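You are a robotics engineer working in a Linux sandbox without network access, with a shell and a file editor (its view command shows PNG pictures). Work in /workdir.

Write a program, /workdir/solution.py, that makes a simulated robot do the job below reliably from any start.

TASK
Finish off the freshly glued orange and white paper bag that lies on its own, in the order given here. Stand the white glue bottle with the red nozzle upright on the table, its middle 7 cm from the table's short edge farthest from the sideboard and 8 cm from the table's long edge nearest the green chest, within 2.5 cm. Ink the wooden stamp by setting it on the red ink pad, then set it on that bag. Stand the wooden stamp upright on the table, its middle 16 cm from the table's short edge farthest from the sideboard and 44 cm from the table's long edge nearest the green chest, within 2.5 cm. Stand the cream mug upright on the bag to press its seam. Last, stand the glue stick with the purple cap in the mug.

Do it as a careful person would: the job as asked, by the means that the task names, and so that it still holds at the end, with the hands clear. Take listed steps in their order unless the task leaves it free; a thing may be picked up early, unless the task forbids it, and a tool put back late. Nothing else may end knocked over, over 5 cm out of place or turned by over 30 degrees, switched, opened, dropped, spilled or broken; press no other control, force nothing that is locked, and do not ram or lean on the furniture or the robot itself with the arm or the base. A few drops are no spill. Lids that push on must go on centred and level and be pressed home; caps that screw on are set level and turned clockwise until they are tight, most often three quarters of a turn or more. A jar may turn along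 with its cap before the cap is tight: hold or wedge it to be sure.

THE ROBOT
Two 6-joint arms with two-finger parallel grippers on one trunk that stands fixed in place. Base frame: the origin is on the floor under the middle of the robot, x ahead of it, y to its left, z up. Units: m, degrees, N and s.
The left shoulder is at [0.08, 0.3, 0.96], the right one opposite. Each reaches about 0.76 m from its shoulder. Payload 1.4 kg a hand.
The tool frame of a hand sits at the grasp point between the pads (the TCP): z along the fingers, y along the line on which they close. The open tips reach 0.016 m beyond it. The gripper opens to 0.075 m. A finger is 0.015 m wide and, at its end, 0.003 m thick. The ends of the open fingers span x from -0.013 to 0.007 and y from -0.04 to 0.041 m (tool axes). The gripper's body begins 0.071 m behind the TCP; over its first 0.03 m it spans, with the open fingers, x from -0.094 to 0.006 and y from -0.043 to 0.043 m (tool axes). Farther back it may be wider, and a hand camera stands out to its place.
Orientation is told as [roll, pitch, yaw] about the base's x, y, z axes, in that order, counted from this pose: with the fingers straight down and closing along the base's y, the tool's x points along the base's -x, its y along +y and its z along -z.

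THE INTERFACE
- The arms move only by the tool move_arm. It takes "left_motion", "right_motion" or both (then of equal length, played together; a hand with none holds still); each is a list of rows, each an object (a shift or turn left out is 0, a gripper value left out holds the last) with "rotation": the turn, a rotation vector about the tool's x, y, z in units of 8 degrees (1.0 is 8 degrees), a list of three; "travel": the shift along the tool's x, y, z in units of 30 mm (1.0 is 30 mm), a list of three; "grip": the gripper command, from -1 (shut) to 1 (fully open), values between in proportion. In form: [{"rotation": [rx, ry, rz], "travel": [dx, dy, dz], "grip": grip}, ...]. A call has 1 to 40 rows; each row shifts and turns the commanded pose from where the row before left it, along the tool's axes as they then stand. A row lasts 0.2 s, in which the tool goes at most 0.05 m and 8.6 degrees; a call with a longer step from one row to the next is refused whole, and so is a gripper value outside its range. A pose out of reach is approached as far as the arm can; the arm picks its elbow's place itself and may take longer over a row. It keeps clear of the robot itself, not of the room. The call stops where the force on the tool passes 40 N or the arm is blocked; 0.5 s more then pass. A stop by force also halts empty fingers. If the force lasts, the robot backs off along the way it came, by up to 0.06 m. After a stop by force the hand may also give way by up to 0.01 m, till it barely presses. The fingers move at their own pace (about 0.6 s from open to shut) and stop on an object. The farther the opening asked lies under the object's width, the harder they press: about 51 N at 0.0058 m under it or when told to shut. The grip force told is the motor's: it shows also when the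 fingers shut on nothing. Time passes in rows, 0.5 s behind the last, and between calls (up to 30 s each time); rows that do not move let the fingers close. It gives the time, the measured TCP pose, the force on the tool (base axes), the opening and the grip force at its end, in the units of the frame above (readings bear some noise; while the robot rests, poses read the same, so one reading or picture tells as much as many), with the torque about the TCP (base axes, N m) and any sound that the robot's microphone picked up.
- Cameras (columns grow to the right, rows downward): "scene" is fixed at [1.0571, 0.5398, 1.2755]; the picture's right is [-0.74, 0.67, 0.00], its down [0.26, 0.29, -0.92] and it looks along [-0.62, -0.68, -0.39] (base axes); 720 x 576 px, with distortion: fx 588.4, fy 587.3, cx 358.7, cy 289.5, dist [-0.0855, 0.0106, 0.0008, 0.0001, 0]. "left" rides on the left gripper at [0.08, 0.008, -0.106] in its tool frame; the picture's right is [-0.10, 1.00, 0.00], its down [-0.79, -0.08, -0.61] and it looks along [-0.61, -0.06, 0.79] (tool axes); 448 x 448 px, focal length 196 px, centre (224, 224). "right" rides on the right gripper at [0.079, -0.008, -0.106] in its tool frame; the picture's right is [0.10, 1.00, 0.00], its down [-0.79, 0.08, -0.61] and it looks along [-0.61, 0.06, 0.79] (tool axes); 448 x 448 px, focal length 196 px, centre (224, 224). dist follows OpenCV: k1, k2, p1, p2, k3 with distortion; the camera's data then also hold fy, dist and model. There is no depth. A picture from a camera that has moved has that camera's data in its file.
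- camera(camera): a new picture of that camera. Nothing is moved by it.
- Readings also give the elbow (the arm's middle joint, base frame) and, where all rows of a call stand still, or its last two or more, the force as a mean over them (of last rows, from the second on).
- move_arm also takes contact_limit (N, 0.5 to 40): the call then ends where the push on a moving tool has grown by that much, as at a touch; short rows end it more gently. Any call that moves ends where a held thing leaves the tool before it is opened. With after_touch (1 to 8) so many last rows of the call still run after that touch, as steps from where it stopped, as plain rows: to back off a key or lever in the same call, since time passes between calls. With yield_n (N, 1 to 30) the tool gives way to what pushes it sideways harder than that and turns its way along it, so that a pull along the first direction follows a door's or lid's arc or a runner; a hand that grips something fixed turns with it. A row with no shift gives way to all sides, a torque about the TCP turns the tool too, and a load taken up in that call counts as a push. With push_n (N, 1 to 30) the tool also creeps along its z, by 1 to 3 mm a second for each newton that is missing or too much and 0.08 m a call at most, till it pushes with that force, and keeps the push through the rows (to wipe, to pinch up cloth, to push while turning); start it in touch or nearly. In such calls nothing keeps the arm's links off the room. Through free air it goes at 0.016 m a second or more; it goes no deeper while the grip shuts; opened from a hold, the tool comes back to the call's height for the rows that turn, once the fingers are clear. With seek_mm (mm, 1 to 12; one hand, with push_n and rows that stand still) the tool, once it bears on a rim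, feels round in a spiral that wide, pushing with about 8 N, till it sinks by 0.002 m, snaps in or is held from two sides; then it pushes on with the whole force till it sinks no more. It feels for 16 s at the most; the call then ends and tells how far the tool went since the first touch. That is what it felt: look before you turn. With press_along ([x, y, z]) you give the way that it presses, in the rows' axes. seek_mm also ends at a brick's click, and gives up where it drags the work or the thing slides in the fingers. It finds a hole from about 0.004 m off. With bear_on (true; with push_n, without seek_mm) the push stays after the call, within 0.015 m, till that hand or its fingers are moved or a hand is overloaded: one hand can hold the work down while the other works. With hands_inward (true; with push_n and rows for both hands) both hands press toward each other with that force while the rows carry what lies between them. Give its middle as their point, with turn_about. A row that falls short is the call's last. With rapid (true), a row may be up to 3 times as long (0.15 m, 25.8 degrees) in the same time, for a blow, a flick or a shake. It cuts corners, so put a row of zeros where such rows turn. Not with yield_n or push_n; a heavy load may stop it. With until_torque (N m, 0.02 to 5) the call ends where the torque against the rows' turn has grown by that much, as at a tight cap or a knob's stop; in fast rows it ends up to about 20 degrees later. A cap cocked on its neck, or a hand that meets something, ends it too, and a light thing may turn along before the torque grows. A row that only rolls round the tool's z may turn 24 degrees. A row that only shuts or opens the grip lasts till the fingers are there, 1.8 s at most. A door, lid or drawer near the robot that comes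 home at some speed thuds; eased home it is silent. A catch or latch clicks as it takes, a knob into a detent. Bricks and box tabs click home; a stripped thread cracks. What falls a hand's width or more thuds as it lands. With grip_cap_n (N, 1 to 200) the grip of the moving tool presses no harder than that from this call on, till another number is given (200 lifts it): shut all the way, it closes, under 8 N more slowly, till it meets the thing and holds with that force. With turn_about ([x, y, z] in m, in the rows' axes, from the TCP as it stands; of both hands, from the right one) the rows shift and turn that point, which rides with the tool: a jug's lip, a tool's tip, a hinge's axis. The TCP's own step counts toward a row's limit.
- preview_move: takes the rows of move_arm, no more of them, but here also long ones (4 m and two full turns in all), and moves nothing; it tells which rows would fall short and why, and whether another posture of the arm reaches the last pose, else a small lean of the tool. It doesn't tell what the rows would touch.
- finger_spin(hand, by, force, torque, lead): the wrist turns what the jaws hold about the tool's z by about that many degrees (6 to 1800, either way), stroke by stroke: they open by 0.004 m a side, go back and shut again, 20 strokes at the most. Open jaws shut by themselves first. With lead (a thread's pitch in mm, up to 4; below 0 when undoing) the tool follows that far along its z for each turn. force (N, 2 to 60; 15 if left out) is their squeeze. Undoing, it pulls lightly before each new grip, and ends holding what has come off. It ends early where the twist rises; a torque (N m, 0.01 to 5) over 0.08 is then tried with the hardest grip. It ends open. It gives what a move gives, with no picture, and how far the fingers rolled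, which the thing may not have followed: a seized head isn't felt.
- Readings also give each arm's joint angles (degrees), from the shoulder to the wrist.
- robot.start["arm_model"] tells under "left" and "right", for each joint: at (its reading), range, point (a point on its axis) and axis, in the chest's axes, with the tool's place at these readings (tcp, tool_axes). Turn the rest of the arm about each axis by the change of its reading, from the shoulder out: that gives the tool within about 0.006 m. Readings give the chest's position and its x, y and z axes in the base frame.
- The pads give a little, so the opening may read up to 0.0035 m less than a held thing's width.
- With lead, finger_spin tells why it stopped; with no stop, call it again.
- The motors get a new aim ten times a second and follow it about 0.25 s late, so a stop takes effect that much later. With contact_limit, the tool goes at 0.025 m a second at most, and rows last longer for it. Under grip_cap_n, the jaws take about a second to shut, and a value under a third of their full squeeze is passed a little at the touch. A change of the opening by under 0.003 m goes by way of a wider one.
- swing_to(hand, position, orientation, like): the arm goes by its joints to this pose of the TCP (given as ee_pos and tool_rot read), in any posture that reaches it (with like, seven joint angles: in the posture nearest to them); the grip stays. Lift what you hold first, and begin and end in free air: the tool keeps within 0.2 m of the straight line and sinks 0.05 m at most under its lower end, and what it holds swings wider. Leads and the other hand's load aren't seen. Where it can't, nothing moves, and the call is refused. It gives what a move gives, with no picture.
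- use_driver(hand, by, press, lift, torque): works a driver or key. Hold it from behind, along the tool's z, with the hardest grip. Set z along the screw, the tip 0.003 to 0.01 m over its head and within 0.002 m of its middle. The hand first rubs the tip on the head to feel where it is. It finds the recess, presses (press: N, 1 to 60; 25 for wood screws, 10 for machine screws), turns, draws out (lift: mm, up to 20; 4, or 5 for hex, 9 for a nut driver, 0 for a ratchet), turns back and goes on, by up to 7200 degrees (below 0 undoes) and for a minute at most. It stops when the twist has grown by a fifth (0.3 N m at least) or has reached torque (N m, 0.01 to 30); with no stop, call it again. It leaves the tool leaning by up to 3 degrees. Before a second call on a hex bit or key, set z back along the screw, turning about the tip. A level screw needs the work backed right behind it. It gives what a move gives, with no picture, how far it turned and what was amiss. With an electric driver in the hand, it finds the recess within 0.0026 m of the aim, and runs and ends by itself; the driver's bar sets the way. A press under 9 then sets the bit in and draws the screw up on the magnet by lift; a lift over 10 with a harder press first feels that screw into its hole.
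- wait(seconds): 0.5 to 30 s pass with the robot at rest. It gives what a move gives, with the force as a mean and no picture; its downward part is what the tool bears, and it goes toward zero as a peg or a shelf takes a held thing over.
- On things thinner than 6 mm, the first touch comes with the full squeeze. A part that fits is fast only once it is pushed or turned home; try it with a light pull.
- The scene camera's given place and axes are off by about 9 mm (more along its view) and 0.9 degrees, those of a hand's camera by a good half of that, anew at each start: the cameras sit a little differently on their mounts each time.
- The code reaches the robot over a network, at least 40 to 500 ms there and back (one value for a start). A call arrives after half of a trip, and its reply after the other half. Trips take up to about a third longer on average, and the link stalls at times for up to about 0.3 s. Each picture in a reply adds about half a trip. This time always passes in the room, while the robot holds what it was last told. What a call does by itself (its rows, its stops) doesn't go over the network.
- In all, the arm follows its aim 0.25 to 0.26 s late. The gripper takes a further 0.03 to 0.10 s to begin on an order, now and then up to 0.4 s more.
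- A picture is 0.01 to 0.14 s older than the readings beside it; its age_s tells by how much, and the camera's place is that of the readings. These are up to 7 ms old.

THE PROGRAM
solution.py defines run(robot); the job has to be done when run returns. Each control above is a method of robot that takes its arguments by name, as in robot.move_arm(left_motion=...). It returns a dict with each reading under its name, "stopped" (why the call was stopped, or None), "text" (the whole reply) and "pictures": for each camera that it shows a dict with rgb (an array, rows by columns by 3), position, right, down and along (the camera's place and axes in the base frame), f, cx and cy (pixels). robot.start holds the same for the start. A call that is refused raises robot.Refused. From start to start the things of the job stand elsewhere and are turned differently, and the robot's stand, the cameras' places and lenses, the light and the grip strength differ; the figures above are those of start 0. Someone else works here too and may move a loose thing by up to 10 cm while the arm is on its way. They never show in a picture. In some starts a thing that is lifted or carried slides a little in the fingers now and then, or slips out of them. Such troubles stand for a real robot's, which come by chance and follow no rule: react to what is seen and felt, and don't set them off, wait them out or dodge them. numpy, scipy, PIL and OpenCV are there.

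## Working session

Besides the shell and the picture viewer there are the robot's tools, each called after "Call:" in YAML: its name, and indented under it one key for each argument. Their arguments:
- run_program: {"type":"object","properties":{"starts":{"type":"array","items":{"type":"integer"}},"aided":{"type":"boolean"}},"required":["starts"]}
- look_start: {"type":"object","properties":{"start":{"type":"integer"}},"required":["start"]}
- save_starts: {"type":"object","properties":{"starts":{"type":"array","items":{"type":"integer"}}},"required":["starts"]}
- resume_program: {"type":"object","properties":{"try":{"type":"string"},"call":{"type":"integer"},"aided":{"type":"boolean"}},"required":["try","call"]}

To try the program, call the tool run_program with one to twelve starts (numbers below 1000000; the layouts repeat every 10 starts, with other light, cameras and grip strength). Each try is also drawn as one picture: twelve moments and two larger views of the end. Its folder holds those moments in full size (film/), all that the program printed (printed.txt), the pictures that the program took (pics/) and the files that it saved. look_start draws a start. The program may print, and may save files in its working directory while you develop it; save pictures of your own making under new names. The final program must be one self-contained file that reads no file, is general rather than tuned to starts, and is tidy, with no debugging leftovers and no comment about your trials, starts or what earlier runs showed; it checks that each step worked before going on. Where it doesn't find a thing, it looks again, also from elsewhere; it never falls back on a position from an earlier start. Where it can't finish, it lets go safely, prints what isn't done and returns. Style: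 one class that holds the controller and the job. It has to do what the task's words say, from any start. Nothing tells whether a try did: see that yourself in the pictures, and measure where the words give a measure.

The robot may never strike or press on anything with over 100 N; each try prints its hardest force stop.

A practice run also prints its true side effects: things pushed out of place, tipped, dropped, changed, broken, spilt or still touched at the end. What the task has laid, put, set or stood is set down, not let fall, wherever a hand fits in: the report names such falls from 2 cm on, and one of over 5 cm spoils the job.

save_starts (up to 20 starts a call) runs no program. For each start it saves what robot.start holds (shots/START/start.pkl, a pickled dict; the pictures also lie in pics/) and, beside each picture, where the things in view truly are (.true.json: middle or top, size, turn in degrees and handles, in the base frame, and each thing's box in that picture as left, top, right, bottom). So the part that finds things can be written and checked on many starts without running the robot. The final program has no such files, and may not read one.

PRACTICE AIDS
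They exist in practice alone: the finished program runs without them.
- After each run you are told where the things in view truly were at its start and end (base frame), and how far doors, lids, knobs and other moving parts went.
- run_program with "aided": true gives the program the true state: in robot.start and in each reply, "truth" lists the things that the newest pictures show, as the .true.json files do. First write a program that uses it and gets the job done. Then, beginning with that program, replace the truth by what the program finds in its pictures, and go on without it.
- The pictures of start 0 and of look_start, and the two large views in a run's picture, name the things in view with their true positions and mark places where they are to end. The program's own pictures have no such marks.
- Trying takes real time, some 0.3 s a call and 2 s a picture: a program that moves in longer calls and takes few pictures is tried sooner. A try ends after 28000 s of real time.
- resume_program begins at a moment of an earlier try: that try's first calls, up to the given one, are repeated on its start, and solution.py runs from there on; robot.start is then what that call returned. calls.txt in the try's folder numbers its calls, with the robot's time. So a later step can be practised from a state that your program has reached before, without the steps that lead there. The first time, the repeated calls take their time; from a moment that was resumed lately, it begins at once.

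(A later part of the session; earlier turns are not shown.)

```bash
cd /workdir; cat dev/p0.py dev/p1.py
```

```text
"""Finishes the glued paper bag: bottle up, stamp inked and used, mug on the bag, stick in the mug.

The arms' readings and the cameras' places are only roughly true, so the robot first calibrates
itself by matching the tablecloth between the hand cameras and the scene camera. Things are found
by fitting their shapes to the pictures. Every step is a planned pick and place that is looked at
before, during and after, and is repeated if it did not hold.

Poses are 4 x 4 matrices in the base frame, lengths are in metres and angles in radians.
"""
import itertools
from functools import partial
from types import SimpleNamespace as Record

import cv2
import numpy as np
from scipy.spatial import cKDTree
from scipy.spatial.transform import Rotation

HANDS = ("left", "right")
JOINTS = [0, 1, 3, 4, 5, 6]  # the third of the seven readings belongs to no joint
UP = np.array([0.0, 0.0, 1.0])
FULL_OPENING = 0.075
BEAM = np.array([[-0.05, -0.44, 0.79], [0.168, 0.44, 0.86]])  # the bar that carries the shoulders
PAD_MIDDLE = -0.003  # the tool's x at the middle of the tapering finger pads
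FRICTION = np.radians([0.2, 0.25, 0.4, 0.3, 0.3, 0.3])  # how far each joint stays behind its aim
STRETCH_FRICTION = np.radians([0, 1.1, 0, 0, 0, 0])  # and how much more for each metre of reach
DIP = 0.018  # how far a moving hand may sink under its path, for each metre of reach

TABLE_TOP = 0.75
CLOTH_HUE = np.array([1.08, 1.0, 1.0])  # the checked cloth's mean red, green and blue, in proportion
EDGE_ROUNDING = 0.008  # the cloth curves out of sight this far inside the table's edge
BOTTLE_PLACE = (0.08, 0.07)  # from the long edge by the chest, from the short edge
STAMP_PLACE = (0.44, 0.16)
MUG_FLOOR = 0.009
CLUTTER_HEIGHT = 0.025  # taken for all else that lies on the cloth
STANDOFF = 0.085  # the open hand comes from and leaves to this far from a grasp
LIFT = 0.035  # a thing is first lifted this far
MOST_TRIES = 12  # at one step
STILL_THERE = 0.9  # this share of the agreement that finds a thing is enough at its known place
NEAR_MISSES = 0.019 * np.array([(1, 0, 0), (0, 1, 0), (-1, 0, 0), (0, -1, 0)])  # tried round a thing that fits poorly

# How a held thing may have moved in the fingers, as (swing about their closing line, slide downward).
LOAD_GUESSES = [(0, 0), (0.25, 0), (-0.25, 0), (0, 0.012), (0.55, 0), (-0.55, 0), (0.25, 0.015), (-0.25, 0.015),
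                (0, 0.025), (0.9, 0), (-0.9, 0), (1.3, 0), (-1.3, 0)]
LOAD_SPREAD = [0.005, 0.002, 0.005, 0.04, 0.12, 0.06]  # how far off each guess may be, in the tool's axes
FIRM_SPREAD = [0.003, 0.0015, 0.003, 0.015, 0.025, 0.025]  # the same for a thing that has not moved

# The first looks, as (point on the table, camera's place) for the left arm; the right one mirrors them.
SURVEY = [((0.42, 0.27), (0.34, 0.3, 1.08)), ((0.66, 0.24), (0.46, 0.28, 1.06)),
          ((0.68, 0.0), (0.48, 0.13, 1.02)), ((0.42, 0.0), (0.38, 0.1, 1.06))]

# Pictures are matched in a plan view: their projection on this grid in the table's plane.
CELL = 0.002
GRID = np.stack(np.meshgrid(np.arange(0.1, 1.0, CELL), np.arange(-0.75, 0.75, CELL), [TABLE_TOP],
                            indexing="ij"), -1)[:, :, 0].astype(np.float32)

# Expected size of the errors that the calibration estimates.
SCENE_SPREAD = [0.009] * 3 + [0.011] * 3  # the scene camera's shift and turn
ARM_SPREAD = [0.025] * 6 + [0.002, 0.003, 0.012, 0.01] + [0.002] * 3 + [0.006] * 3  # offsets, sag, tool
VIEW_SPREAD = np.array([0.0012] * 3 + [0.005] * 3)  # what the arm's model leaves unexplained
EDGE_WEIGHT = 10  # of the papers' edges against the check pattern
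WORST_MISFIT = 3.4  # a picture that is off by more of these spreads is taken to be wrongly matched


class BagFinisher:
    """The controller and the job."""

    def __init__(self, robot):
        self.robot = robot
        self.reading = dict(robot.start)
        self.random = np.random.default_rng(0)
        self.arms = {hand: self.build_arm(hand) for hand in HANDS}
        self.things = self.build_things()
        self.error_spread = np.array(SCENE_SPREAD + 2 * ARM_SPREAD)
        self.error = np.zeros(len(self.error_spread))
        self.error_covariance = np.diag(self.error_spread ** 2)
        self.gains = {camera: np.ones(3) for camera in ("scene",) + HANDS}  # white balance
        self.scenes = []  # scene pictures, oldest first
        self.matched = []  # hand pictures that the calibration rests on
        self.reference = None  # the scene pictures' plan view
        self.table = None  # pose of the table's corner
        self.cloth = None  # grid cells seen to be bare cloth
        self.on_cloth = None  # grid cells within the cloth's bounds
        self.clutter = np.zeros((0, 3))  # points on whatever else stands on the table
        self.failed_grasps = []  # tool poses at which a pick went wrong

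    # ------------------------------------------------------------------ geometry

    @staticmethod
    def pose(position=(0, 0, 0), turn=(0, 0, 0), axes=None):
        """Poses from positions and either rotation vectors or matrices."""
        if axes is None:
            turn = np.asarray(turn, float)
            axes = Rotation.from_rotvec(turn.reshape(-1, 3)).as_matrix().reshape(turn.shape + (3,))
        position = np.asarray(position, float)
        pose = np.zeros(np.broadcast_shapes(position.shape[:-1], axes.shape[:-2]) + (4, 4))
        pose[..., :3, :3], pose[..., :3, 3], pose[..., 3, 3] = axes, position, 1
        return pose

    @staticmethod
    def apply(pose, points):
        return np.atleast_2d(points) @ np.swapaxes(pose[..., :3, :3], -1, -2) + pose[..., None, :3, 3]

    @staticmethod
    def shifted(pose, shift):
        pose = pose.copy()
        pose[..., :3, 3] += shift
        return pose

    @staticmethod
    def displaced(pose, change):
        """The pose shifted by change[:3] and turned about its own origin by change[3:]."""
        pose = pose.copy()
        pose[:3, :3] = Rotation.from_rotvec(change[3:]).as_matrix() @ pose[:3, :3]
        pose[:3, 3] += change[:3]
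        return pose

    @staticmethod
    def difference(target, pose):
        """The change that displaces pose to target."""
        turn = Rotation.from_matrix(target[:3, :3] @ pose[:3, :3].T).as_rotvec()
        return np.r_[target[:3, 3] - pose[:3, 3], turn]

    @staticmethod
    def point_motion(points, centre):
        """How points move with a small shift and a small turn about centre (n x 3 x 6)."""
        turning = np.cross(np.eye(3), (points - centre)[:, None]).transpose(0, 2, 1)
        return np.concatenate([np.broadcast_to(np.eye(3), turning.shape), turning], 2)

    @staticmethod
    def blur(image, sigma):
        return cv2.GaussianBlur(image.astype(np.float32), (0, 0), sigma)

    @staticmethod
    def sample(image, pixels):
        """The image at these pixel places (rows x columns x 2), zero outside it."""
        pixels = np.clip(pixels - 0.5, -9, 2000).astype(np.float32)
        return cv2.remap(image, pixels[..., 0], pixels[..., 1], cv2.INTER_LINEAR)

    # ------------------------------------------------------------------ the things' shapes

    @staticmethod
    def lathe(colour, profile, half=(1, 1), squareness=2, sides=24):
        """A convex part: rings at the profile's (height, radius), stretched by half."""
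        angle = (np.arange(sides) + 0.5) * 2 * np.pi / sides
        ring = np.c_[np.cos(angle), np.sin(angle)]
        ring = np.sign(ring) * np.abs(ring) ** (2 / squareness) * half
        rings = np.array([np.c_[ring * radius, np.full(sides, z)] for z, radius in profile])
        return Record(colour=colour, rings=rings, corners=rings.reshape(-1, 3))

    @staticmethod
    def hold(height, width, opening, force, leans, radius=0, first=0, step=15, backs=(0,), cost=0, play=0.006):
        """A place to pinch a thing.

        first and step give the fingers' azimuths and backs how far they stop short. Shut jaws that stand wider
        than width and play have caught something else.
        """
        return Record(height=height, width=width, opening=opening, force=force, leans=leans, radius=radius,
                      first=np.radians(first), step=np.radians(step), backs=backs, cost=cost, play=play)

    def build_thing(self, name, parts, sure, key, rests, holds=(), labels=()):
        """sure is the agreement with pictures that counts as found, key the point that is searched for
        first, and rests are the (turn, height) in which the thing can rest."""
        surface, probes = [], {}
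        for part in parts:
            for low, high in zip(part.rings, part.rings[1:]):
                steps = int(np.linalg.norm(high - low, axis=1).max() / 0.003) + 2
                surface.append(np.linspace(low, high, steps).reshape(-1, 3))
            outer = part.rings[np.ptp(part.rings, axis=1).any(1)]
            rings = np.linspace(outer[0], outer[-1], 3)[:, ::outer.shape[1] // 6].reshape(-1, 3)
            inner = 0.7 * rings + 0.3 * rings.mean(0)
            probes.setdefault(part.colour, []).extend(inner if np.ptp(inner) > 0.09 or part is parts[0] else inner[::3])
        surface = np.concatenate(surface)
        surface = surface[np.unique(np.rint(surface / 0.003), axis=0, return_index=True)[1]]
        foot = np.ptp(parts[0].corners, axis=0) / 2 + (0.013, 0.013, 0)
        surround = [foot * (x, y, 1) for x, y in itertools.product(np.linspace(-1, 1, 5), repeat=2)
                    if 1 in (abs(x), abs(y))]
        rests = [self.pose((0, 0, height), np.radians(turn)) for turn, height in rests]
        return Record(name=name, parts=parts, surface=surface, tree=cKDTree(surface), surround=np.array(surround),
                      probes={colour: np.array(points) for colour, points in probes.items()}, key=np.array(key),
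                      middle=(surface.min(0) + surface.max(0)) / 2, rests=rests, flat=not holds, holds=holds,
                      round=np.ptp(np.ptp(surface[:, :2], axis=0)) < 0.005, labels=labels, sure=sure,
                      pose=None, held=False, missing=True, placed=False)

    def build_things(self):
        """Each thing's origin is in the middle of its foot, with z along its upright axis."""
        lathe, upright = self.lathe, ((0, 0, 0), 0)
        bottle = [
            lathe("white", [(0, 0), (0, 0.86), (0.005, 1), (0.076, 1), (0.083, 0.86), (0.088, 0.55)],
                  (0.0265, 0.015), 3.2, 36),
            lathe("white", [(0.088, 0.015), (0.103, 0.015), (0.103, 0)]),
            lathe("red", [(0.108, 0.0085), (0.12, 0.0075), (0.133, 0.004), (0.135, 0.002)], sides=12)]
        stamp = [
            lathe("wood", [(0.004, 0), (0.004, 1), (0.018, 1), (0.018, 0)], (0.03, 0.0148), 12, 36),
            lathe("wood", [(0.018, 0.0085), (0.036, 0.007)], sides=12),
            lathe("wood", [(0.036, 0.007), (0.05, 0.0127), (0.058, 0.0155), (0.065, 0.016),
                           (0.072, 0.0125), (0.078, 0.002)])]
        stamp_labels = [Record(corners=np.array(list(itertools.product((-0.026, 0.026), [side], (0.003, 0.0165)))),
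                               facing=np.array([0, side, 0])) for side in (-0.015, 0.015)]
        mug = [lathe("cream", [(0, 0), (0, 0.036), (0.005, 0.039), (0.095, 0.039), (0.095, 0.0345),
                               (MUG_FLOOR, 0.0345), (MUG_FLOOR, 0)], sides=64)]
        bow = np.array([(0.039, 0, 0.075), (0.059, 0, 0.075), (0.072, 0, 0.059), (0.069, 0, 0.038),
                        (0.055, 0, 0.024), (0.039, 0, 0.021)])
        for start, end in zip(bow, bow[1:]):
            tube = lathe("cream", [(0, 0.0052), (np.linalg.norm(end - start), 0.0052)], sides=12)
            place = self.pose(start, (0, np.arctan2(*(end - start)[::2]), 0))
            mug.append(Record(colour="cream", rings=self.apply(place, tube.rings),
                              corners=self.apply(place, tube.corners)))
        stick = [lathe("pale", [(0, 0), (0, 0.0122), (0.059, 0.0122)]),
                 lathe("purple", [(0.059, 0.012), (0.094, 0.012), (0.097, 0.009), (0.097, 0)])]
        pad = [lathe("ink", [(0, 1), (0, 1), (0, 0)], (0.0517, 0.033), 60)]
        bag = [lathe("paper", [(0, 1), (0, 1), (0, 0)], (0.0825, 0.0525), 200)]
        leans = np.arange(-64, 65, 8)
        bottle_holds = [self.hold(height, width, FULL_OPENING, 25, np.arange(-110, 111, 5), first=first, step=180,
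                                  backs=(0.002, 0.006, 0.009), cost=8 * abs(height - 0.05))
                        for height in (0.048, 0.062) for first, width in ((90, 0.053), (0, 0.03))]
        things = [
            self.build_thing("glue stick", stick, 0.5, (0, 0, 0.078), [upright, ((90, 0, 0), 0.012)],
                             [self.hold(0.084, 0.024, 0.06, 25, leans, backs=(0.002, 0.007), play=0.002),
                              self.hold(0.084, 0.024, 0.038, 25, leans, backs=(0.007,), cost=1, play=0.002)]),
            self.build_thing("glue bottle", bottle, 0.55, (0, 0, 0.118),
                             [upright, ((90, 0, 0), 0.015), ((0, 90, 0), 0.0265)], bottle_holds),
            self.build_thing("stamp", stamp, 0.55, (0, 0, 0.06), [upright, ((88, 0, 0), 0.0148), ((0, 104, 0), 0.032)],
                             [self.hold(0.063, 0.032, 0.068, 40, leans, backs=(-0.002, 0.005))], stamp_labels),
            self.build_thing("mug", mug, 0.62, (0, 0, 0.06), [upright, ((90, 0, 0), 0.039)],
                             [self.hold(0.082, 0.006, 0.036, 200, leans, radius=0.0367),
                              self.hold(0.087, 0.006, 0.036, 200, (-72, -64, 64, 72), radius=0.0367, cost=3)]),
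            self.build_thing("ink pad", pad, 0.75, (0, 0, 0), [((0, 0, 0), 0.014)]),
            self.build_thing("bag", bag, 0.86, (0, 0, 0), [((0, 0, 0), 0.002)])]
        return {thing.name: thing for thing in things}

    # ------------------------------------------------------------------ the arms' model

    def build_arm(self, hand):
        model = self.reading["arm_model"][hand]
        points, axes = np.array(model["point"])[JOINTS], np.array(model["axis"])[JOINTS]
        angles, sense = np.radians(model["at"])[JOINTS], np.sign(axes[0, 2])
        outward = np.array([np.cos(sense * angles[0]), np.sin(sense * angles[0]), 0])
        forearm = points[3] - points[2]
        wrist = points[4] + axes[4] * ((points[5] - points[4]) @ axes[4])
        tool = self.read_pose(hand)
        first = len(SCENE_SPREAD) + len(ARM_SPREAD) * HANDS.index(hand)
        mount = np.linalg.inv(tool) @ self.camera_pose(self.reading["pictures"][hand])
        return Record(
            hand=hand, sense=sense, limits=np.radians(model["range"])[JOINTS],
            base=np.r_[points[0, :2], points[1, 2]] + self.reading["chest position"],
            shoulder=(points[1] - points[0]) @ outward, upper=np.linalg.norm(points[2] - points[1]),
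            fore=np.linalg.norm(forearm), wrist=np.linalg.norm(wrist - points[3]),
            kink=np.arctan2(forearm @ outward, forearm[2]) - angles[1] - angles[2],
            tcp=np.array(model["tool_axes"]) @ (model["tcp"] - wrist),
            errors=np.arange(first, first + len(ARM_SPREAD)), given_mount=mount, mount=mount,
            command=tool, residual=(np.zeros(3), np.zeros(6)), load=None, hold=None, grasp=None)

    def read_pose(self, hand):
        turn = Rotation.from_euler("xyz", self.reading[hand + "_tool_rot"], degrees=True)
        return self.pose(self.reading[hand + "_ee_pos"], axes=turn.as_matrix() * [-1, 1, -1])

    def opening(self, arm):
        return self.reading[arm.hand + "_grip_width"]

    def chain(self, arm, angles):
        """For joint angles (... x 6): a point on and the direction of each axis, and the tool's pose."""
        swing, roll, spin = (arm.sense * angles[..., i, None] for i in (0, 4, 5))
        outward = np.concatenate([np.cos(swing), np.sin(swing), 0 * swing], -1)
        across = np.cross(UP, outward)
        slopes = np.cumsum(angles[..., 1:4], -1)

        def along(slope):
            return np.sin(slope)[..., None] * outward + np.cos(slope)[..., None] * UP

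        shoulder = arm.base + arm.shoulder * outward
        elbow = shoulder + arm.upper * along(slopes[..., 0])
        bend = elbow + arm.fore * along(slopes[..., 1] + arm.kink)
        wrist = bend + arm.wrist * along(slopes[..., 2])
        hinge = along(slopes[..., 2] + np.pi / 2)
        roll = roll - arm.sense * np.pi / 2
        z = np.cos(roll) * along(slopes[..., 2]) - np.sin(roll) * across
        x = np.cos(spin) * hinge + np.sin(spin) * np.cross(z, hinge)
        axes = np.stack([x, np.cross(z, x), z], -1)
        points = np.stack([arm.base + 0 * wrist, shoulder, elbow, bend, wrist, wrist], -2)
        directions = np.stack([UP + 0 * z, across, across, across, hinge, z], -2)
        return points, directions, self.pose(wrist + axes @ arm.tcp, axes=axes)

    @staticmethod
    def solve(arm, poses):
        """Joint angles for tool poses, and how far they stay from any limit (below 0: out of reach)."""
        x, z = poses[..., :3, 0], poses[..., :3, 2]
        wrist = poses[..., :3, 3] - poses[..., :3, :3] @ arm.tcp - arm.base
        swing = np.arctan2(wrist[..., 1], wrist[..., 0])
        cos, sin = np.cos(swing), np.sin(swing)
        slope = np.arctan2(z[..., 0] * cos + z[..., 1] * sin, z[..., 2]) % (2 * np.pi)
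        roll = np.pi / 2 - arm.sense * np.arcsin(np.clip(z[..., 1] * cos - z[..., 0] * sin, -1, 1))
        hinge = np.stack([np.cos(slope) * cos, np.cos(slope) * sin, -np.sin(slope)], -1)
        spin = arm.sense * np.arctan2((np.cross(hinge, x) * z).sum(-1), (hinge * x).sum(-1))
        out = np.hypot(wrist[..., 0], wrist[..., 1]) - arm.shoulder - arm.wrist * np.sin(slope)
        height = wrist[..., 2] - arm.wrist * np.cos(slope)
        stretch = (out ** 2 + height ** 2 - arm.upper ** 2 - arm.fore ** 2) / (2 * arm.upper * arm.fore)
        fold = np.arccos(np.clip(stretch, -1, 1))
        lean = np.arctan2(out, height) - np.arctan2(arm.fore * np.sin(fold), arm.upper + arm.fore * np.cos(fold))
        elbow = fold - arm.kink
        angles = np.stack([arm.sense * swing, lean, elbow, slope - lean - elbow, roll, spin], -1)
        slack = np.minimum(angles - arm.limits[:, 0], arm.limits[:, 1] - angles).min(-1)
        return angles, np.minimum(slack, (fold - 0.25) / 2.5)

    def error_effects(self, arm, read):
        """How each of the arm's errors displaces the tool from where it is read (6 x errors)."""
        points, directions, _ = self.chain(arm, self.solve(arm, read)[0])
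        twists = np.c_[np.cross(directions, read[:3, 3] - points), directions]
        masses = [(1.4, points[1:3].mean(0)), (1.0, points[2:4].mean(0)), (0.8, points[4]),
                  (0.8, points[4] + 0.07 * directions[5])]
        sag = [twists[joint] * sum(np.cross(place - points[joint], -9.8 * mass * UP) @ directions[joint]
                                   for mass, place in masses[joint - 1:]) for joint in range(1, 5)]
        return np.c_[twists.T, np.array(sag).T, np.kron(np.eye(2), read[:3, :3])]

    def tool_error(self, arm, read):
        """The calibrated error, with what the last picture showed beyond it if that was taken nearby."""
        place, residual = arm.residual
        nearness = np.exp(-(np.linalg.norm(read[:3, 3] - place) / 0.15) ** 2)
        return self.error_effects(arm, read) @ self.error[arm.errors] + nearness * residual

    def tool(self, arm):
        """Where the tool truly is."""
        read = self.read_pose(arm.hand)
        return self.displaced(read, self.tool_error(arm, read))

    def as_read(self, arm, pose):
        """What the arm reads when its tool truly is at pose."""
        read = pose
        for _ in range(2):
            read = self.displaced(pose, -self.tool_error(arm, read))
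        return read

    @staticmethod
    def gripper_parts(opening):
        """The gripper as convex parts in the tool frame; only the fingers' outlines are exact."""
        def finger(side, colour, *sections):
            corners = [(x, side * (opening / 2 + y), z) for z, back, thick, back_thick in sections
                       for x, y in ((0.003, 0), (0.003, thick), (back, 0), (back, back_thick))]
            return Record(colour=colour, corners=np.array(corners))

        def block(*spans):
            return Record(colour=None, corners=np.array(list(itertools.product(*spans))))

        tip, waist, root = (0.016, -0.002, 0.0028, 0.0025), (-0.04, -0.041, 0.022, 0.008), (-0.062, -0.09, 0.029, 0.02)
        return ([finger(side, "steel", tip, waist) for side in (-1, 1)]
                + [finger(side, None, waist, root) for side in (-1, 1)]
                + [block((0.003, -0.09), (-0.052, 0.052), (-0.056, -0.09)),
                   block((-0.012, -0.07), (-0.03, 0.03), (-0.09, -0.15))])

    @staticmethod
    def hand_spheres(opening):
        """Spheres (x, y, z, radius) in the tool frame that fill the fingers, body and camera."""
        spheres = []
        for z in (0.014, 0.009, 0.004, -0.002, -0.009, -0.017, -0.026, -0.037, -0.05):
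            radius = np.interp(-z, (-0.016, 0.05), (0.0015, 0.013))
            back = np.interp(-z, (-0.016, 0, 0.037, 0.05), (-0.006, -0.014, -0.045, -0.08))
            count = int((0.005 - back - 2 * radius) / max(1.4 * radius, 0.004)) + 2
            for x, side in itertools.product(np.linspace(back + radius, 0.005 - radius, count), (-1, 1)):
                spheres.append((x, side * (opening / 2 + radius), z, radius))
        spheres += [(x, y, -0.074, 0.026) for x in np.linspace(-0.078, -0.012, 4)
                    for y in np.linspace(-0.04, 0.04, 5)]
        spheres += [(-0.044, 0, z, 0.04) for z in (-0.1, -0.125, -0.15, -0.175)]
        spheres += [(x, 0, -0.108, 0.016) for x in (0, 0.02, 0.04, 0.06)]
        return np.array(spheres + [(0.085, 0, -0.109, 0.027), (-0.08, 0, -0.1, 0.032)])

    def arm_spheres(self, arm, poses, opening):
        """Centres (poses x spheres x 3) and radii of spheres that fill the hand and the forearm."""
        hand = self.hand_spheres(opening)
        points, directions, _ = self.chain(arm, self.solve(arm, poses)[0])
        links = np.linspace(points[:, 3], points[:, 2], 6, axis=1)
        motor = points[:, 4:5] - 0.06 * directions[:, 4:5]
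        centres = np.concatenate([self.apply(poses, hand[:, :3]), links, motor], 1)
        return centres, np.r_[hand[:, 3], np.full(7, 0.05)]
```

```bash
cd /workdir; cat dev/p2.py
```

```text
    # ------------------------------------------------------------------ pictures

    def camera_pose(self, picture):
        left, _, right = np.linalg.svd(np.array([picture[key] for key in ("right", "down", "along")]).T)
        return self.pose(picture["position"], axes=left @ right)

    def make_view(self, name, picture):
        """A picture with its lens, the pose at which it was read and the pixels free of the robot."""
        arm = self.arms.get(name)
        view = Record(camera=name, arm=arm, rgb=np.asarray(picture["rgb"]), read=self.camera_pose(picture), colours={},
                      focal=np.array([picture["f"], picture.get("fy", picture["f"])]),
                      centre=np.array([picture["cx"], picture["cy"]]),
                      distortion=np.array(picture.get("dist", np.zeros(5))), change=self.error[:6].copy())
        if arm:
            view.read = view.read @ np.linalg.inv(arm.given_mount)
            view.effects = self.error_effects(arm, view.read)
            view.change, view.opening = view.effects @ self.error[arm.errors], self.opening(arm)
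        self.place_view(view)
        robot = np.zeros(view.rgb.shape[:2], np.uint8)
        for other in self.arms.values():
            if other is arm:
                robot |= cv2.dilate(self.silhouette(view, self.gripper_parts(view.opening), view.origin),
                                    np.ones((7, 7) if self.matched else (21, 21)))
                continue
            centres, radii = self.arm_spheres(other, self.tool(other)[None], self.opening(other))
            for pixel, depth, radius in zip(*self.project(view, centres[0]), radii):
                if depth > 0.06:
                    cv2.circle(robot, np.int32(pixel).tolist(), int(view.focal[0] * (radius + 0.006) / depth), 1, -1)
        view.free = (1 - robot).astype(np.float32)
        for thing in self.things.values():
            if thing.pose is not None and not thing.flat:
                robot |= cv2.dilate(self.silhouette(view, thing.parts, thing.pose), np.ones((7, 7)))
        view.bare = 1 - robot
        return view

    def balanced(self, view):
        """The picture without its grain and its camera's colour cast, which burnt-out pixels do not have."""
        image = self.blur(view.rgb, 0.6)
        unburnt = np.clip((255 - image.min(-1, keepdims=True)) / 60, 0, 1)
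        return image * (1 + np.float32(self.gains[view.camera] - 1) * unburnt)

    def place_view(self, view):
        view.origin = self.displaced(view.read, view.change)
        view.pose = view.origin @ view.arm.mount if view.arm else view.origin

    def take_view(self, name):
        """A new picture; once the robot is calibrated, it refines the calibration too."""
        view = self.make_view(name, self.robot.camera(camera=name)["pictures"][name])
        if not view.arm:
            self.scenes = self.scenes[:2] + [view]
        elif self.matched:
            for old in self.matched:
                old.colours = {}
            self.locate_view(view)
        return view

    @staticmethod
    def distort(view, flat):
        k1, k2, p1, p2, k3 = view.distortion
        x, y = flat[..., 0], flat[..., 1]
        r = np.minimum(x * x + y * y, 2)
        gain = 1 + r * (k1 + r * (k2 + r * k3))
        return np.stack([x * gain + 2 * p1 * x * y + p2 * (r + 2 * x * x),
                         y * gain + 2 * p2 * x * y + p1 * (r + 2 * y * y)], -1)

    def project(self, view, points):
        """Pixels and depths of points; points behind the camera land far outside the picture."""
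        local = (points - view.pose[:3, 3].astype(points.dtype)) @ view.pose[:3, :3].astype(points.dtype)
        depth = local[..., 2]
        flat = np.where(depth[..., None] > 0.005, local[..., :2] / np.maximum(depth, 0.005)[..., None], 20)
        return (self.distort(view, flat) if view.distortion.any() else flat) * view.focal + view.centre, depth

    def on_table(self, view, pixels):
        """Where the rays through pixels meet the table's plane."""
        flat = seen = (pixels - view.centre) / view.focal
        for _ in range(4 * view.distortion.any()):
            flat = flat + seen - self.distort(view, flat)
        rays = np.c_[flat, np.ones(len(flat))] @ view.pose[:3, :3].T
        return view.pose[:3, 3] + rays * (TABLE_TOP - view.pose[2, 3]) / rays[:, 2:]

    def plane_motion(self, view, points):
        """How points seen on the table's plane move as the view is displaced (n x 2 x 6)."""
        rays = points - view.pose[:3, 3]
        onto_plane = np.eye(3) - rays[:, :, None] * UP / rays[:, 2, None, None]
        return (onto_plane @ self.point_motion(points, view.origin[:3, 3]))[:, :2]

    def silhouette(self, view, parts, pose):
        mask = np.zeros(view.rgb.shape[:2], np.uint8)
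        for part in parts:
            pixels, depth = self.project(view, self.apply(pose, part.corners))
            if (depth > 0.005).sum() > 2:
                corners = np.int32(np.clip(pixels[depth > 0.005] - 0.5, -2000, 2000) * 8)
                cv2.fillConvexPoly(mask, cv2.convexHull(corners), 1, shift=3)
        return mask

    # ------------------------------------------------------------------ calibration

    def plan_view(self, view):
        """The picture laid on the table's plane: the cloth, its check pattern and the edges of the papers on it."""
        pixels, depth = self.project(view, GRID)
        image = self.sample(self.balanced(view), pixels)
        sharp = depth ** 2 / (view.focal[0] * (view.pose[2, 3] - TABLE_TOP)) < 0.009
        seen = cv2.erode(np.uint8((self.sample(np.float32(view.bare), pixels) > 0.99) & sharp), np.ones((3, 3))) > 0
        light = image.sum(-1) + 12
        redness, warmth = (image[..., 0] - image[..., 1]) / light, (image[..., 1] - image[..., 2]) / light
        plain = seen & (np.abs(warmth + 0.01) < 0.05) & (light < 480) & (np.abs(redness - 0.03) < 0.25)
        checked = (self.blur(plain & (redness < -0.025), 6) > 0.05) & (self.blur(plain & (redness > 0.05), 6) > 0.05)
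        whole = cv2.morphologyEx(np.uint8(plain & checked), cv2.MORPH_CLOSE, np.ones((3, 3)))
        cloth = np.float32(cv2.erode(whole, np.ones((3, 3))))

        def mean(values, sigma, where=cloth):
            return self.blur(values * where, sigma) / (self.blur(where, sigma) + 1e-4)

        pattern = []
        for values, sigma, weight in ((redness, 7, 1.0), (np.log(light), 3, 0.6)):
            detail = mean(values, 1) - mean(values, sigma)
            pattern.append(weight * cloth * np.clip(detail / np.sqrt(mean(detail ** 2, 7) + 2e-5), -2, 2))
        paper = np.clip(5 * np.log(light / (np.median(light[cloth > 0]) if cloth.any() else 200)) - 2.75, -1, 1)
        return Record(image=image, seen=seen, whole=whole > 0, cloth=cloth, pattern=np.stack(pattern, -1),
                      edges=np.float32(seen * (paper - mean(paper, 2.5, seen))))

    def balance(self, views):
        """Sets each camera's gains so that it sees the cloth in its usual hue."""
        for camera, gains in self.gains.items():
            plans = [self.plan_view(view) for view in views if view.camera == camera]
            cloth = np.concatenate([plan.image[plan.cloth > 0] for plan in plans])
            if len(cloth) > 1000:
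                gains *= CLOTH_HUE * cloth[:, 1].mean() / cloth.mean(0)
        for view in views:
            view.colours = {}

    def update_reference(self):
        plans = [self.plan_view(view) for view in self.scenes]
        count, seen = sum(plan.cloth for plan in plans), sum(np.float32(plan.seen) for plan in plans)
        self.reference = Record(pattern=sum(plan.pattern for plan in plans) / np.maximum(count, 1)[..., None],
                                edges=sum(plan.edges for plan in plans) / np.maximum(seen, 1),
                                cloth=np.minimum(count, 1), change=self.error[:6].copy())

    def correlate(self, plan, reach, edge_weight=0):
        """For patches of a plan view: their places, and how well each fits the reference at shifts of up to reach.

        The check repeats; the papers' edges tell which repeat is the right one.
        """
        half, reference = 10, self.reference
        size, span = (2 * half + 1,) * 2, half + reach
        cover = cv2.blur(plan.cloth * cv2.blur(reference.cloth, (reach, reach)), size)
        telling = (cover > 0.35) | (edge_weight * cv2.blur(plan.edges ** 2, size) > 0.15)
        own_energy, energy = (plan.pattern ** 2).sum(-1), (reference.pattern ** 2).sum(-1)
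        layers = ((reference.pattern, plan.pattern), (energy, plan.cloth), (reference.cloth, own_energy),
                  (reference.edges, plan.edges / np.prod(size, dtype=np.float32)))
        points, fits = [], []
        for i, j in itertools.product(*(range(span, length - span, 12) for length in cover.shape)):
            if telling[i, j]:
                patch, window = (np.s_[i - far:i + far + 1, j - far:j + far + 1] for far in (half, span))
                check, theirs, own, edges = (cv2.matchTemplate(fixed[window], moving[patch], cv2.TM_CCORR)
                                             for fixed, moving in layers)
                fits.append(check / np.sqrt((theirs + 25) * (own + 25)) + edge_weight * edges)
                weight = plan.cloth[patch] * reference.cloth[patch] + 1e-3
                points.append((GRID[patch] * weight[..., None]).sum((0, 1), float) / weight.sum(dtype=float))
        return np.reshape(points, (-1, 3)), np.reshape(fits, (-1, 2 * reach + 1, 2 * reach + 1))

    def open_displacements(self, view):
        """How the view may still be displaced against the scene (a covariance's root), and by how many cells."""
        ahead = self.on_table(view, view.centre * np.array([[0.5, 0.2], [1.5, 0.2], [1, 0.6]]))
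        own, theirs = (self.plane_motion(other, ahead).reshape(6, 6) for other in (view, self.scenes[0]))
        effects = np.zeros((6, len(self.error)))
        effects[:, :6], effects[:, view.arm.errors] = -np.linalg.lstsq(own, theirs, rcond=1e-2)[0], view.effects
        root = np.linalg.cholesky(effects @ self.error_covariance @ effects.T + np.diag((1.5 * VIEW_SPREAD) ** 2))
        return root, int(np.clip(3 * np.linalg.norm(own @ root, axis=1).mean() / CELL, 7, 32))

    def search_view(self, view):
        """Tries the displacements that are still open, takes the one that fits best and tells its lead."""
        root, reach = self.open_displacements(view)
        points, fits = self.correlate(self.plan_view(view), reach, EDGE_WEIGHT)
        if len(points) < 8:
            return 0
        motion = self.plane_motion(view, points) @ root / CELL
        patches = np.arange(len(points))[:, None]

        def score(tries):
            cells = np.clip(np.rint(motion @ tries.T).astype(int) + reach, 0, 2 * reach)
            return fits[patches, cells[:, 0], cells[:, 1]].sum(0) - 0.2 * (tries ** 2).sum(1)

        tries = self.random.normal(size=(reach, 30 * reach, 6))
        tries[0, 0] = 0
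        tries = tries.reshape(-1, 6)[np.argsort(-np.ravel([score(batch) for batch in tries]))[:3 * reach]]
        stiffness = np.einsum("kai,kaj->ij", motion, motion) / len(points) / 6 + 2 * np.eye(6)
        step = np.linalg.cholesky(np.linalg.inv(stiffness))
        for size in np.geomspace(0.8, 0.1, 10):
            near = tries[:, None] + size * self.random.normal(size=(len(tries), 40, 6)) @ step.T
            near[:, 0] = tries
            scores = score(near.reshape(-1, 6)).reshape(len(tries), -1)
            tries, scores = near[np.arange(len(tries)), scores.argmax(1)], scores.max(1)
        best = tries[scores.argmax()]
        rivals = np.linalg.norm(motion @ (tries - best).T, axis=1).mean(0) > 6
        view.change = view.change + root @ best
        self.place_view(view)
        return scores.max() - scores[rivals].max(initial=0)

    def match_view(self, view):
        """Pairs the view's pixels with the scene camera's where both show the same bit of cloth; False if few do."""
        reach, own, theirs = 4, [], []
        points, fits = self.correlate(self.plan_view(view), reach)
        for point, fit in zip(points, fits):
            i, j = np.unravel_index(fit.argmax(), fit.shape)
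            if fit[i, j] > 0.55 and 0 < min(i, j) and max(i, j) < 2 * reach:
                before, after = fit[[i - 1, i], [j, j - 1]], fit[[i + 1, i], [j, j + 1]]
                peak = (i, j) + (after - before) / (4 * fit[i, j] - 2 * after - 2 * before + 1e-9)
                own.append(point)
                theirs.append(point + CELL * np.r_[peak - reach, 0])
        if len(own) < max(8, 0.4 * len(points)):
            return False
        scene = Record(**{**vars(self.scenes[0]), "change": self.reference.change})
        self.place_view(scene)
        view.pairs = self.project(view, np.array(own))[0], self.project(scene, np.array(theirs))[0]
        return True

    def adjust(self):
        """Fits the scene camera's, the arms' and each picture's errors to all pixel pairs."""
        count = len(self.error)
        for _ in range(5):
            normal, pull, views = np.diag(self.error_spread ** -2.0), -self.error / self.error_spread ** 2, []
            for view in self.matched:
                own, theirs = self.on_table(view, view.pairs[0]), self.on_table(self.scenes[0], view.pairs[1])
                rows = np.zeros((2 * len(own) + 6, 6 + count))
                rows[:-6, :6] = self.plane_motion(view, own).reshape(-1, 6)
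                rows[:-6, 6:12] = -self.plane_motion(self.scenes[0], theirs).reshape(-1, 6)
                rows[-6:, :6], rows[-6:, 6 + view.arm.errors] = np.eye(6), -view.effects
                gaps, residual = (theirs - own)[:, :2], self.unexplained(view)
                trust = 1 / (1 + (gaps ** 2).sum(1) / (0.002 ** 2 + np.median((gaps ** 2).sum(1))))
                weights = np.r_[np.repeat(trust, 2) / 0.0015 ** 2, VIEW_SPREAD ** -2.0]
                block, side = rows.T @ (rows * weights[:, None]), rows.T @ (weights * np.r_[gaps.ravel(), -residual])
                inverse = np.linalg.inv(block[:6, :6])
                normal += block[6:, 6:] - block[6:, :6] @ inverse @ block[:6, 6:]
                pull += side[6:] - block[6:, :6] @ inverse @ side[:6]
                views.append((view, inverse @ side[:6], inverse @ block[:6, 6:]))
            self.error_covariance = np.linalg.inv(normal)
            step = self.error_covariance @ pull
            self.error += step
            for view, alone, coupling in views:
                view.change = view.change + alone - coupling @ step
            for view in self.scenes:
                view.change = self.error[:6].copy()
            for view in self.matched + self.scenes:
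                self.place_view(view)
        if np.abs(self.error[:6] - self.reference.change).max() > 0.0005:
            self.update_reference()

    def expect(self, view):
        """Places a hand picture by the calibration alone."""
        view.change = view.effects @ self.error[view.arm.errors]
        self.place_view(view)

    def unexplained(self, view):
        return view.change - view.effects @ self.error[view.arm.errors]

    def misfit(self, view):
        return np.linalg.norm(self.unexplained(view) / VIEW_SPREAD)

    def consistent(self):
        return all(self.misfit(view) < WORST_MISFIT for view in self.matched)

    def locate_view(self, view):
        """Adds a hand picture to the calibration, if its cloth can be matched beyond doubt."""
        self.expect(view)
        if self.search_view(view) > 1.5 and self.match_view(view):
            self.matched.append(view)
            self.adjust()
            view.arm.residual = view.read[:3, 3], self.unexplained(view)
        else:
            self.expect(view)

    def unmatched(self, views):
        return [view for view in views if all(view is not other for other in self.matched)]

    def reconcile(self, views):
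        """Drops the matched pictures that the others contradict, and matches the rest by what those tell."""
        self.adjust()
        while not self.consistent():
            self.matched = sorted(self.matched, key=self.misfit)[:-1]
            self.adjust()
        for view in self.unmatched(views):
            self.locate_view(view)
        self.matched = [view for view in self.matched if self.match_view(view)]
        self.adjust()
        for view in self.unmatched(views):
            self.expect(view)

    def undo_slip(self, arm):
        """Shifts an arm's pictures together if they fit better a whole repeat of the check away; True if so."""
        reach, views = 30, [view for view in self.matched if view.arm is arm]
        total = np.zeros((2 * reach + 1,) * 2)
        for view in views:
            total += self.correlate(self.plan_view(view), reach, 4 * EDGE_WEIGHT)[1].sum(0)
        slip = np.array(np.unravel_index(total.argmax(), total.shape)) - reach
        if np.abs(slip).max() < 6 or total.max() < total[reach, reach] + 5:
            return False
        for view in views:
            view.change[:2] += CELL * slip
            self.place_view(view)
        self.matched = [view for view in self.matched if view.arm is not arm or self.match_view(view)]
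        return True

    def calibrate_mount(self, arm, views):
        """Finds how the camera sits on the hand from the open fingers' outlines."""
        fingers = Record(name="fingers", parts=self.gripper_parts(views[0].opening), middle=np.zeros(3), labels=())
        camera = self.pose(axes=arm.given_mount[:3, :3])
        fixed = [Record(**{**vars(view), "pose": camera, "free": np.ones_like(view.free)}) for view in views]
        pose, _ = self.fit(fingers, self.pose(-arm.given_mount[:3, 3]), fixed, [0.005] * 3 + [0.006] * 3,
                           reach=0.014, frame=np.eye(4))
        arm.mount = np.linalg.inv(pose) @ camera

    def calibrate(self, views):
        """Calibrates on hand pictures; it takes rounds, since one repeat of the check may be taken for another."""
        for _ in range(2):
            self.balance(views + self.scenes)
        for arm in self.arms.values():
            self.calibrate_mount(arm, [view for view in views if view.arm is arm])
        self.update_reference()
        for view in views:
            self.expect(view)
        for doubt in (1, 0.6):
            self.error_covariance = doubt * np.diag(self.error_spread ** 2)
            self.matched = [view for view in views if self.search_view(view) > 1.5 and self.match_view(view)]
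            self.reconcile(views)
        for _ in range(3):
            if not any([self.undo_slip(arm) for arm in self.arms.values()]) and self.consistent():
                break
            self.reconcile(views)
```

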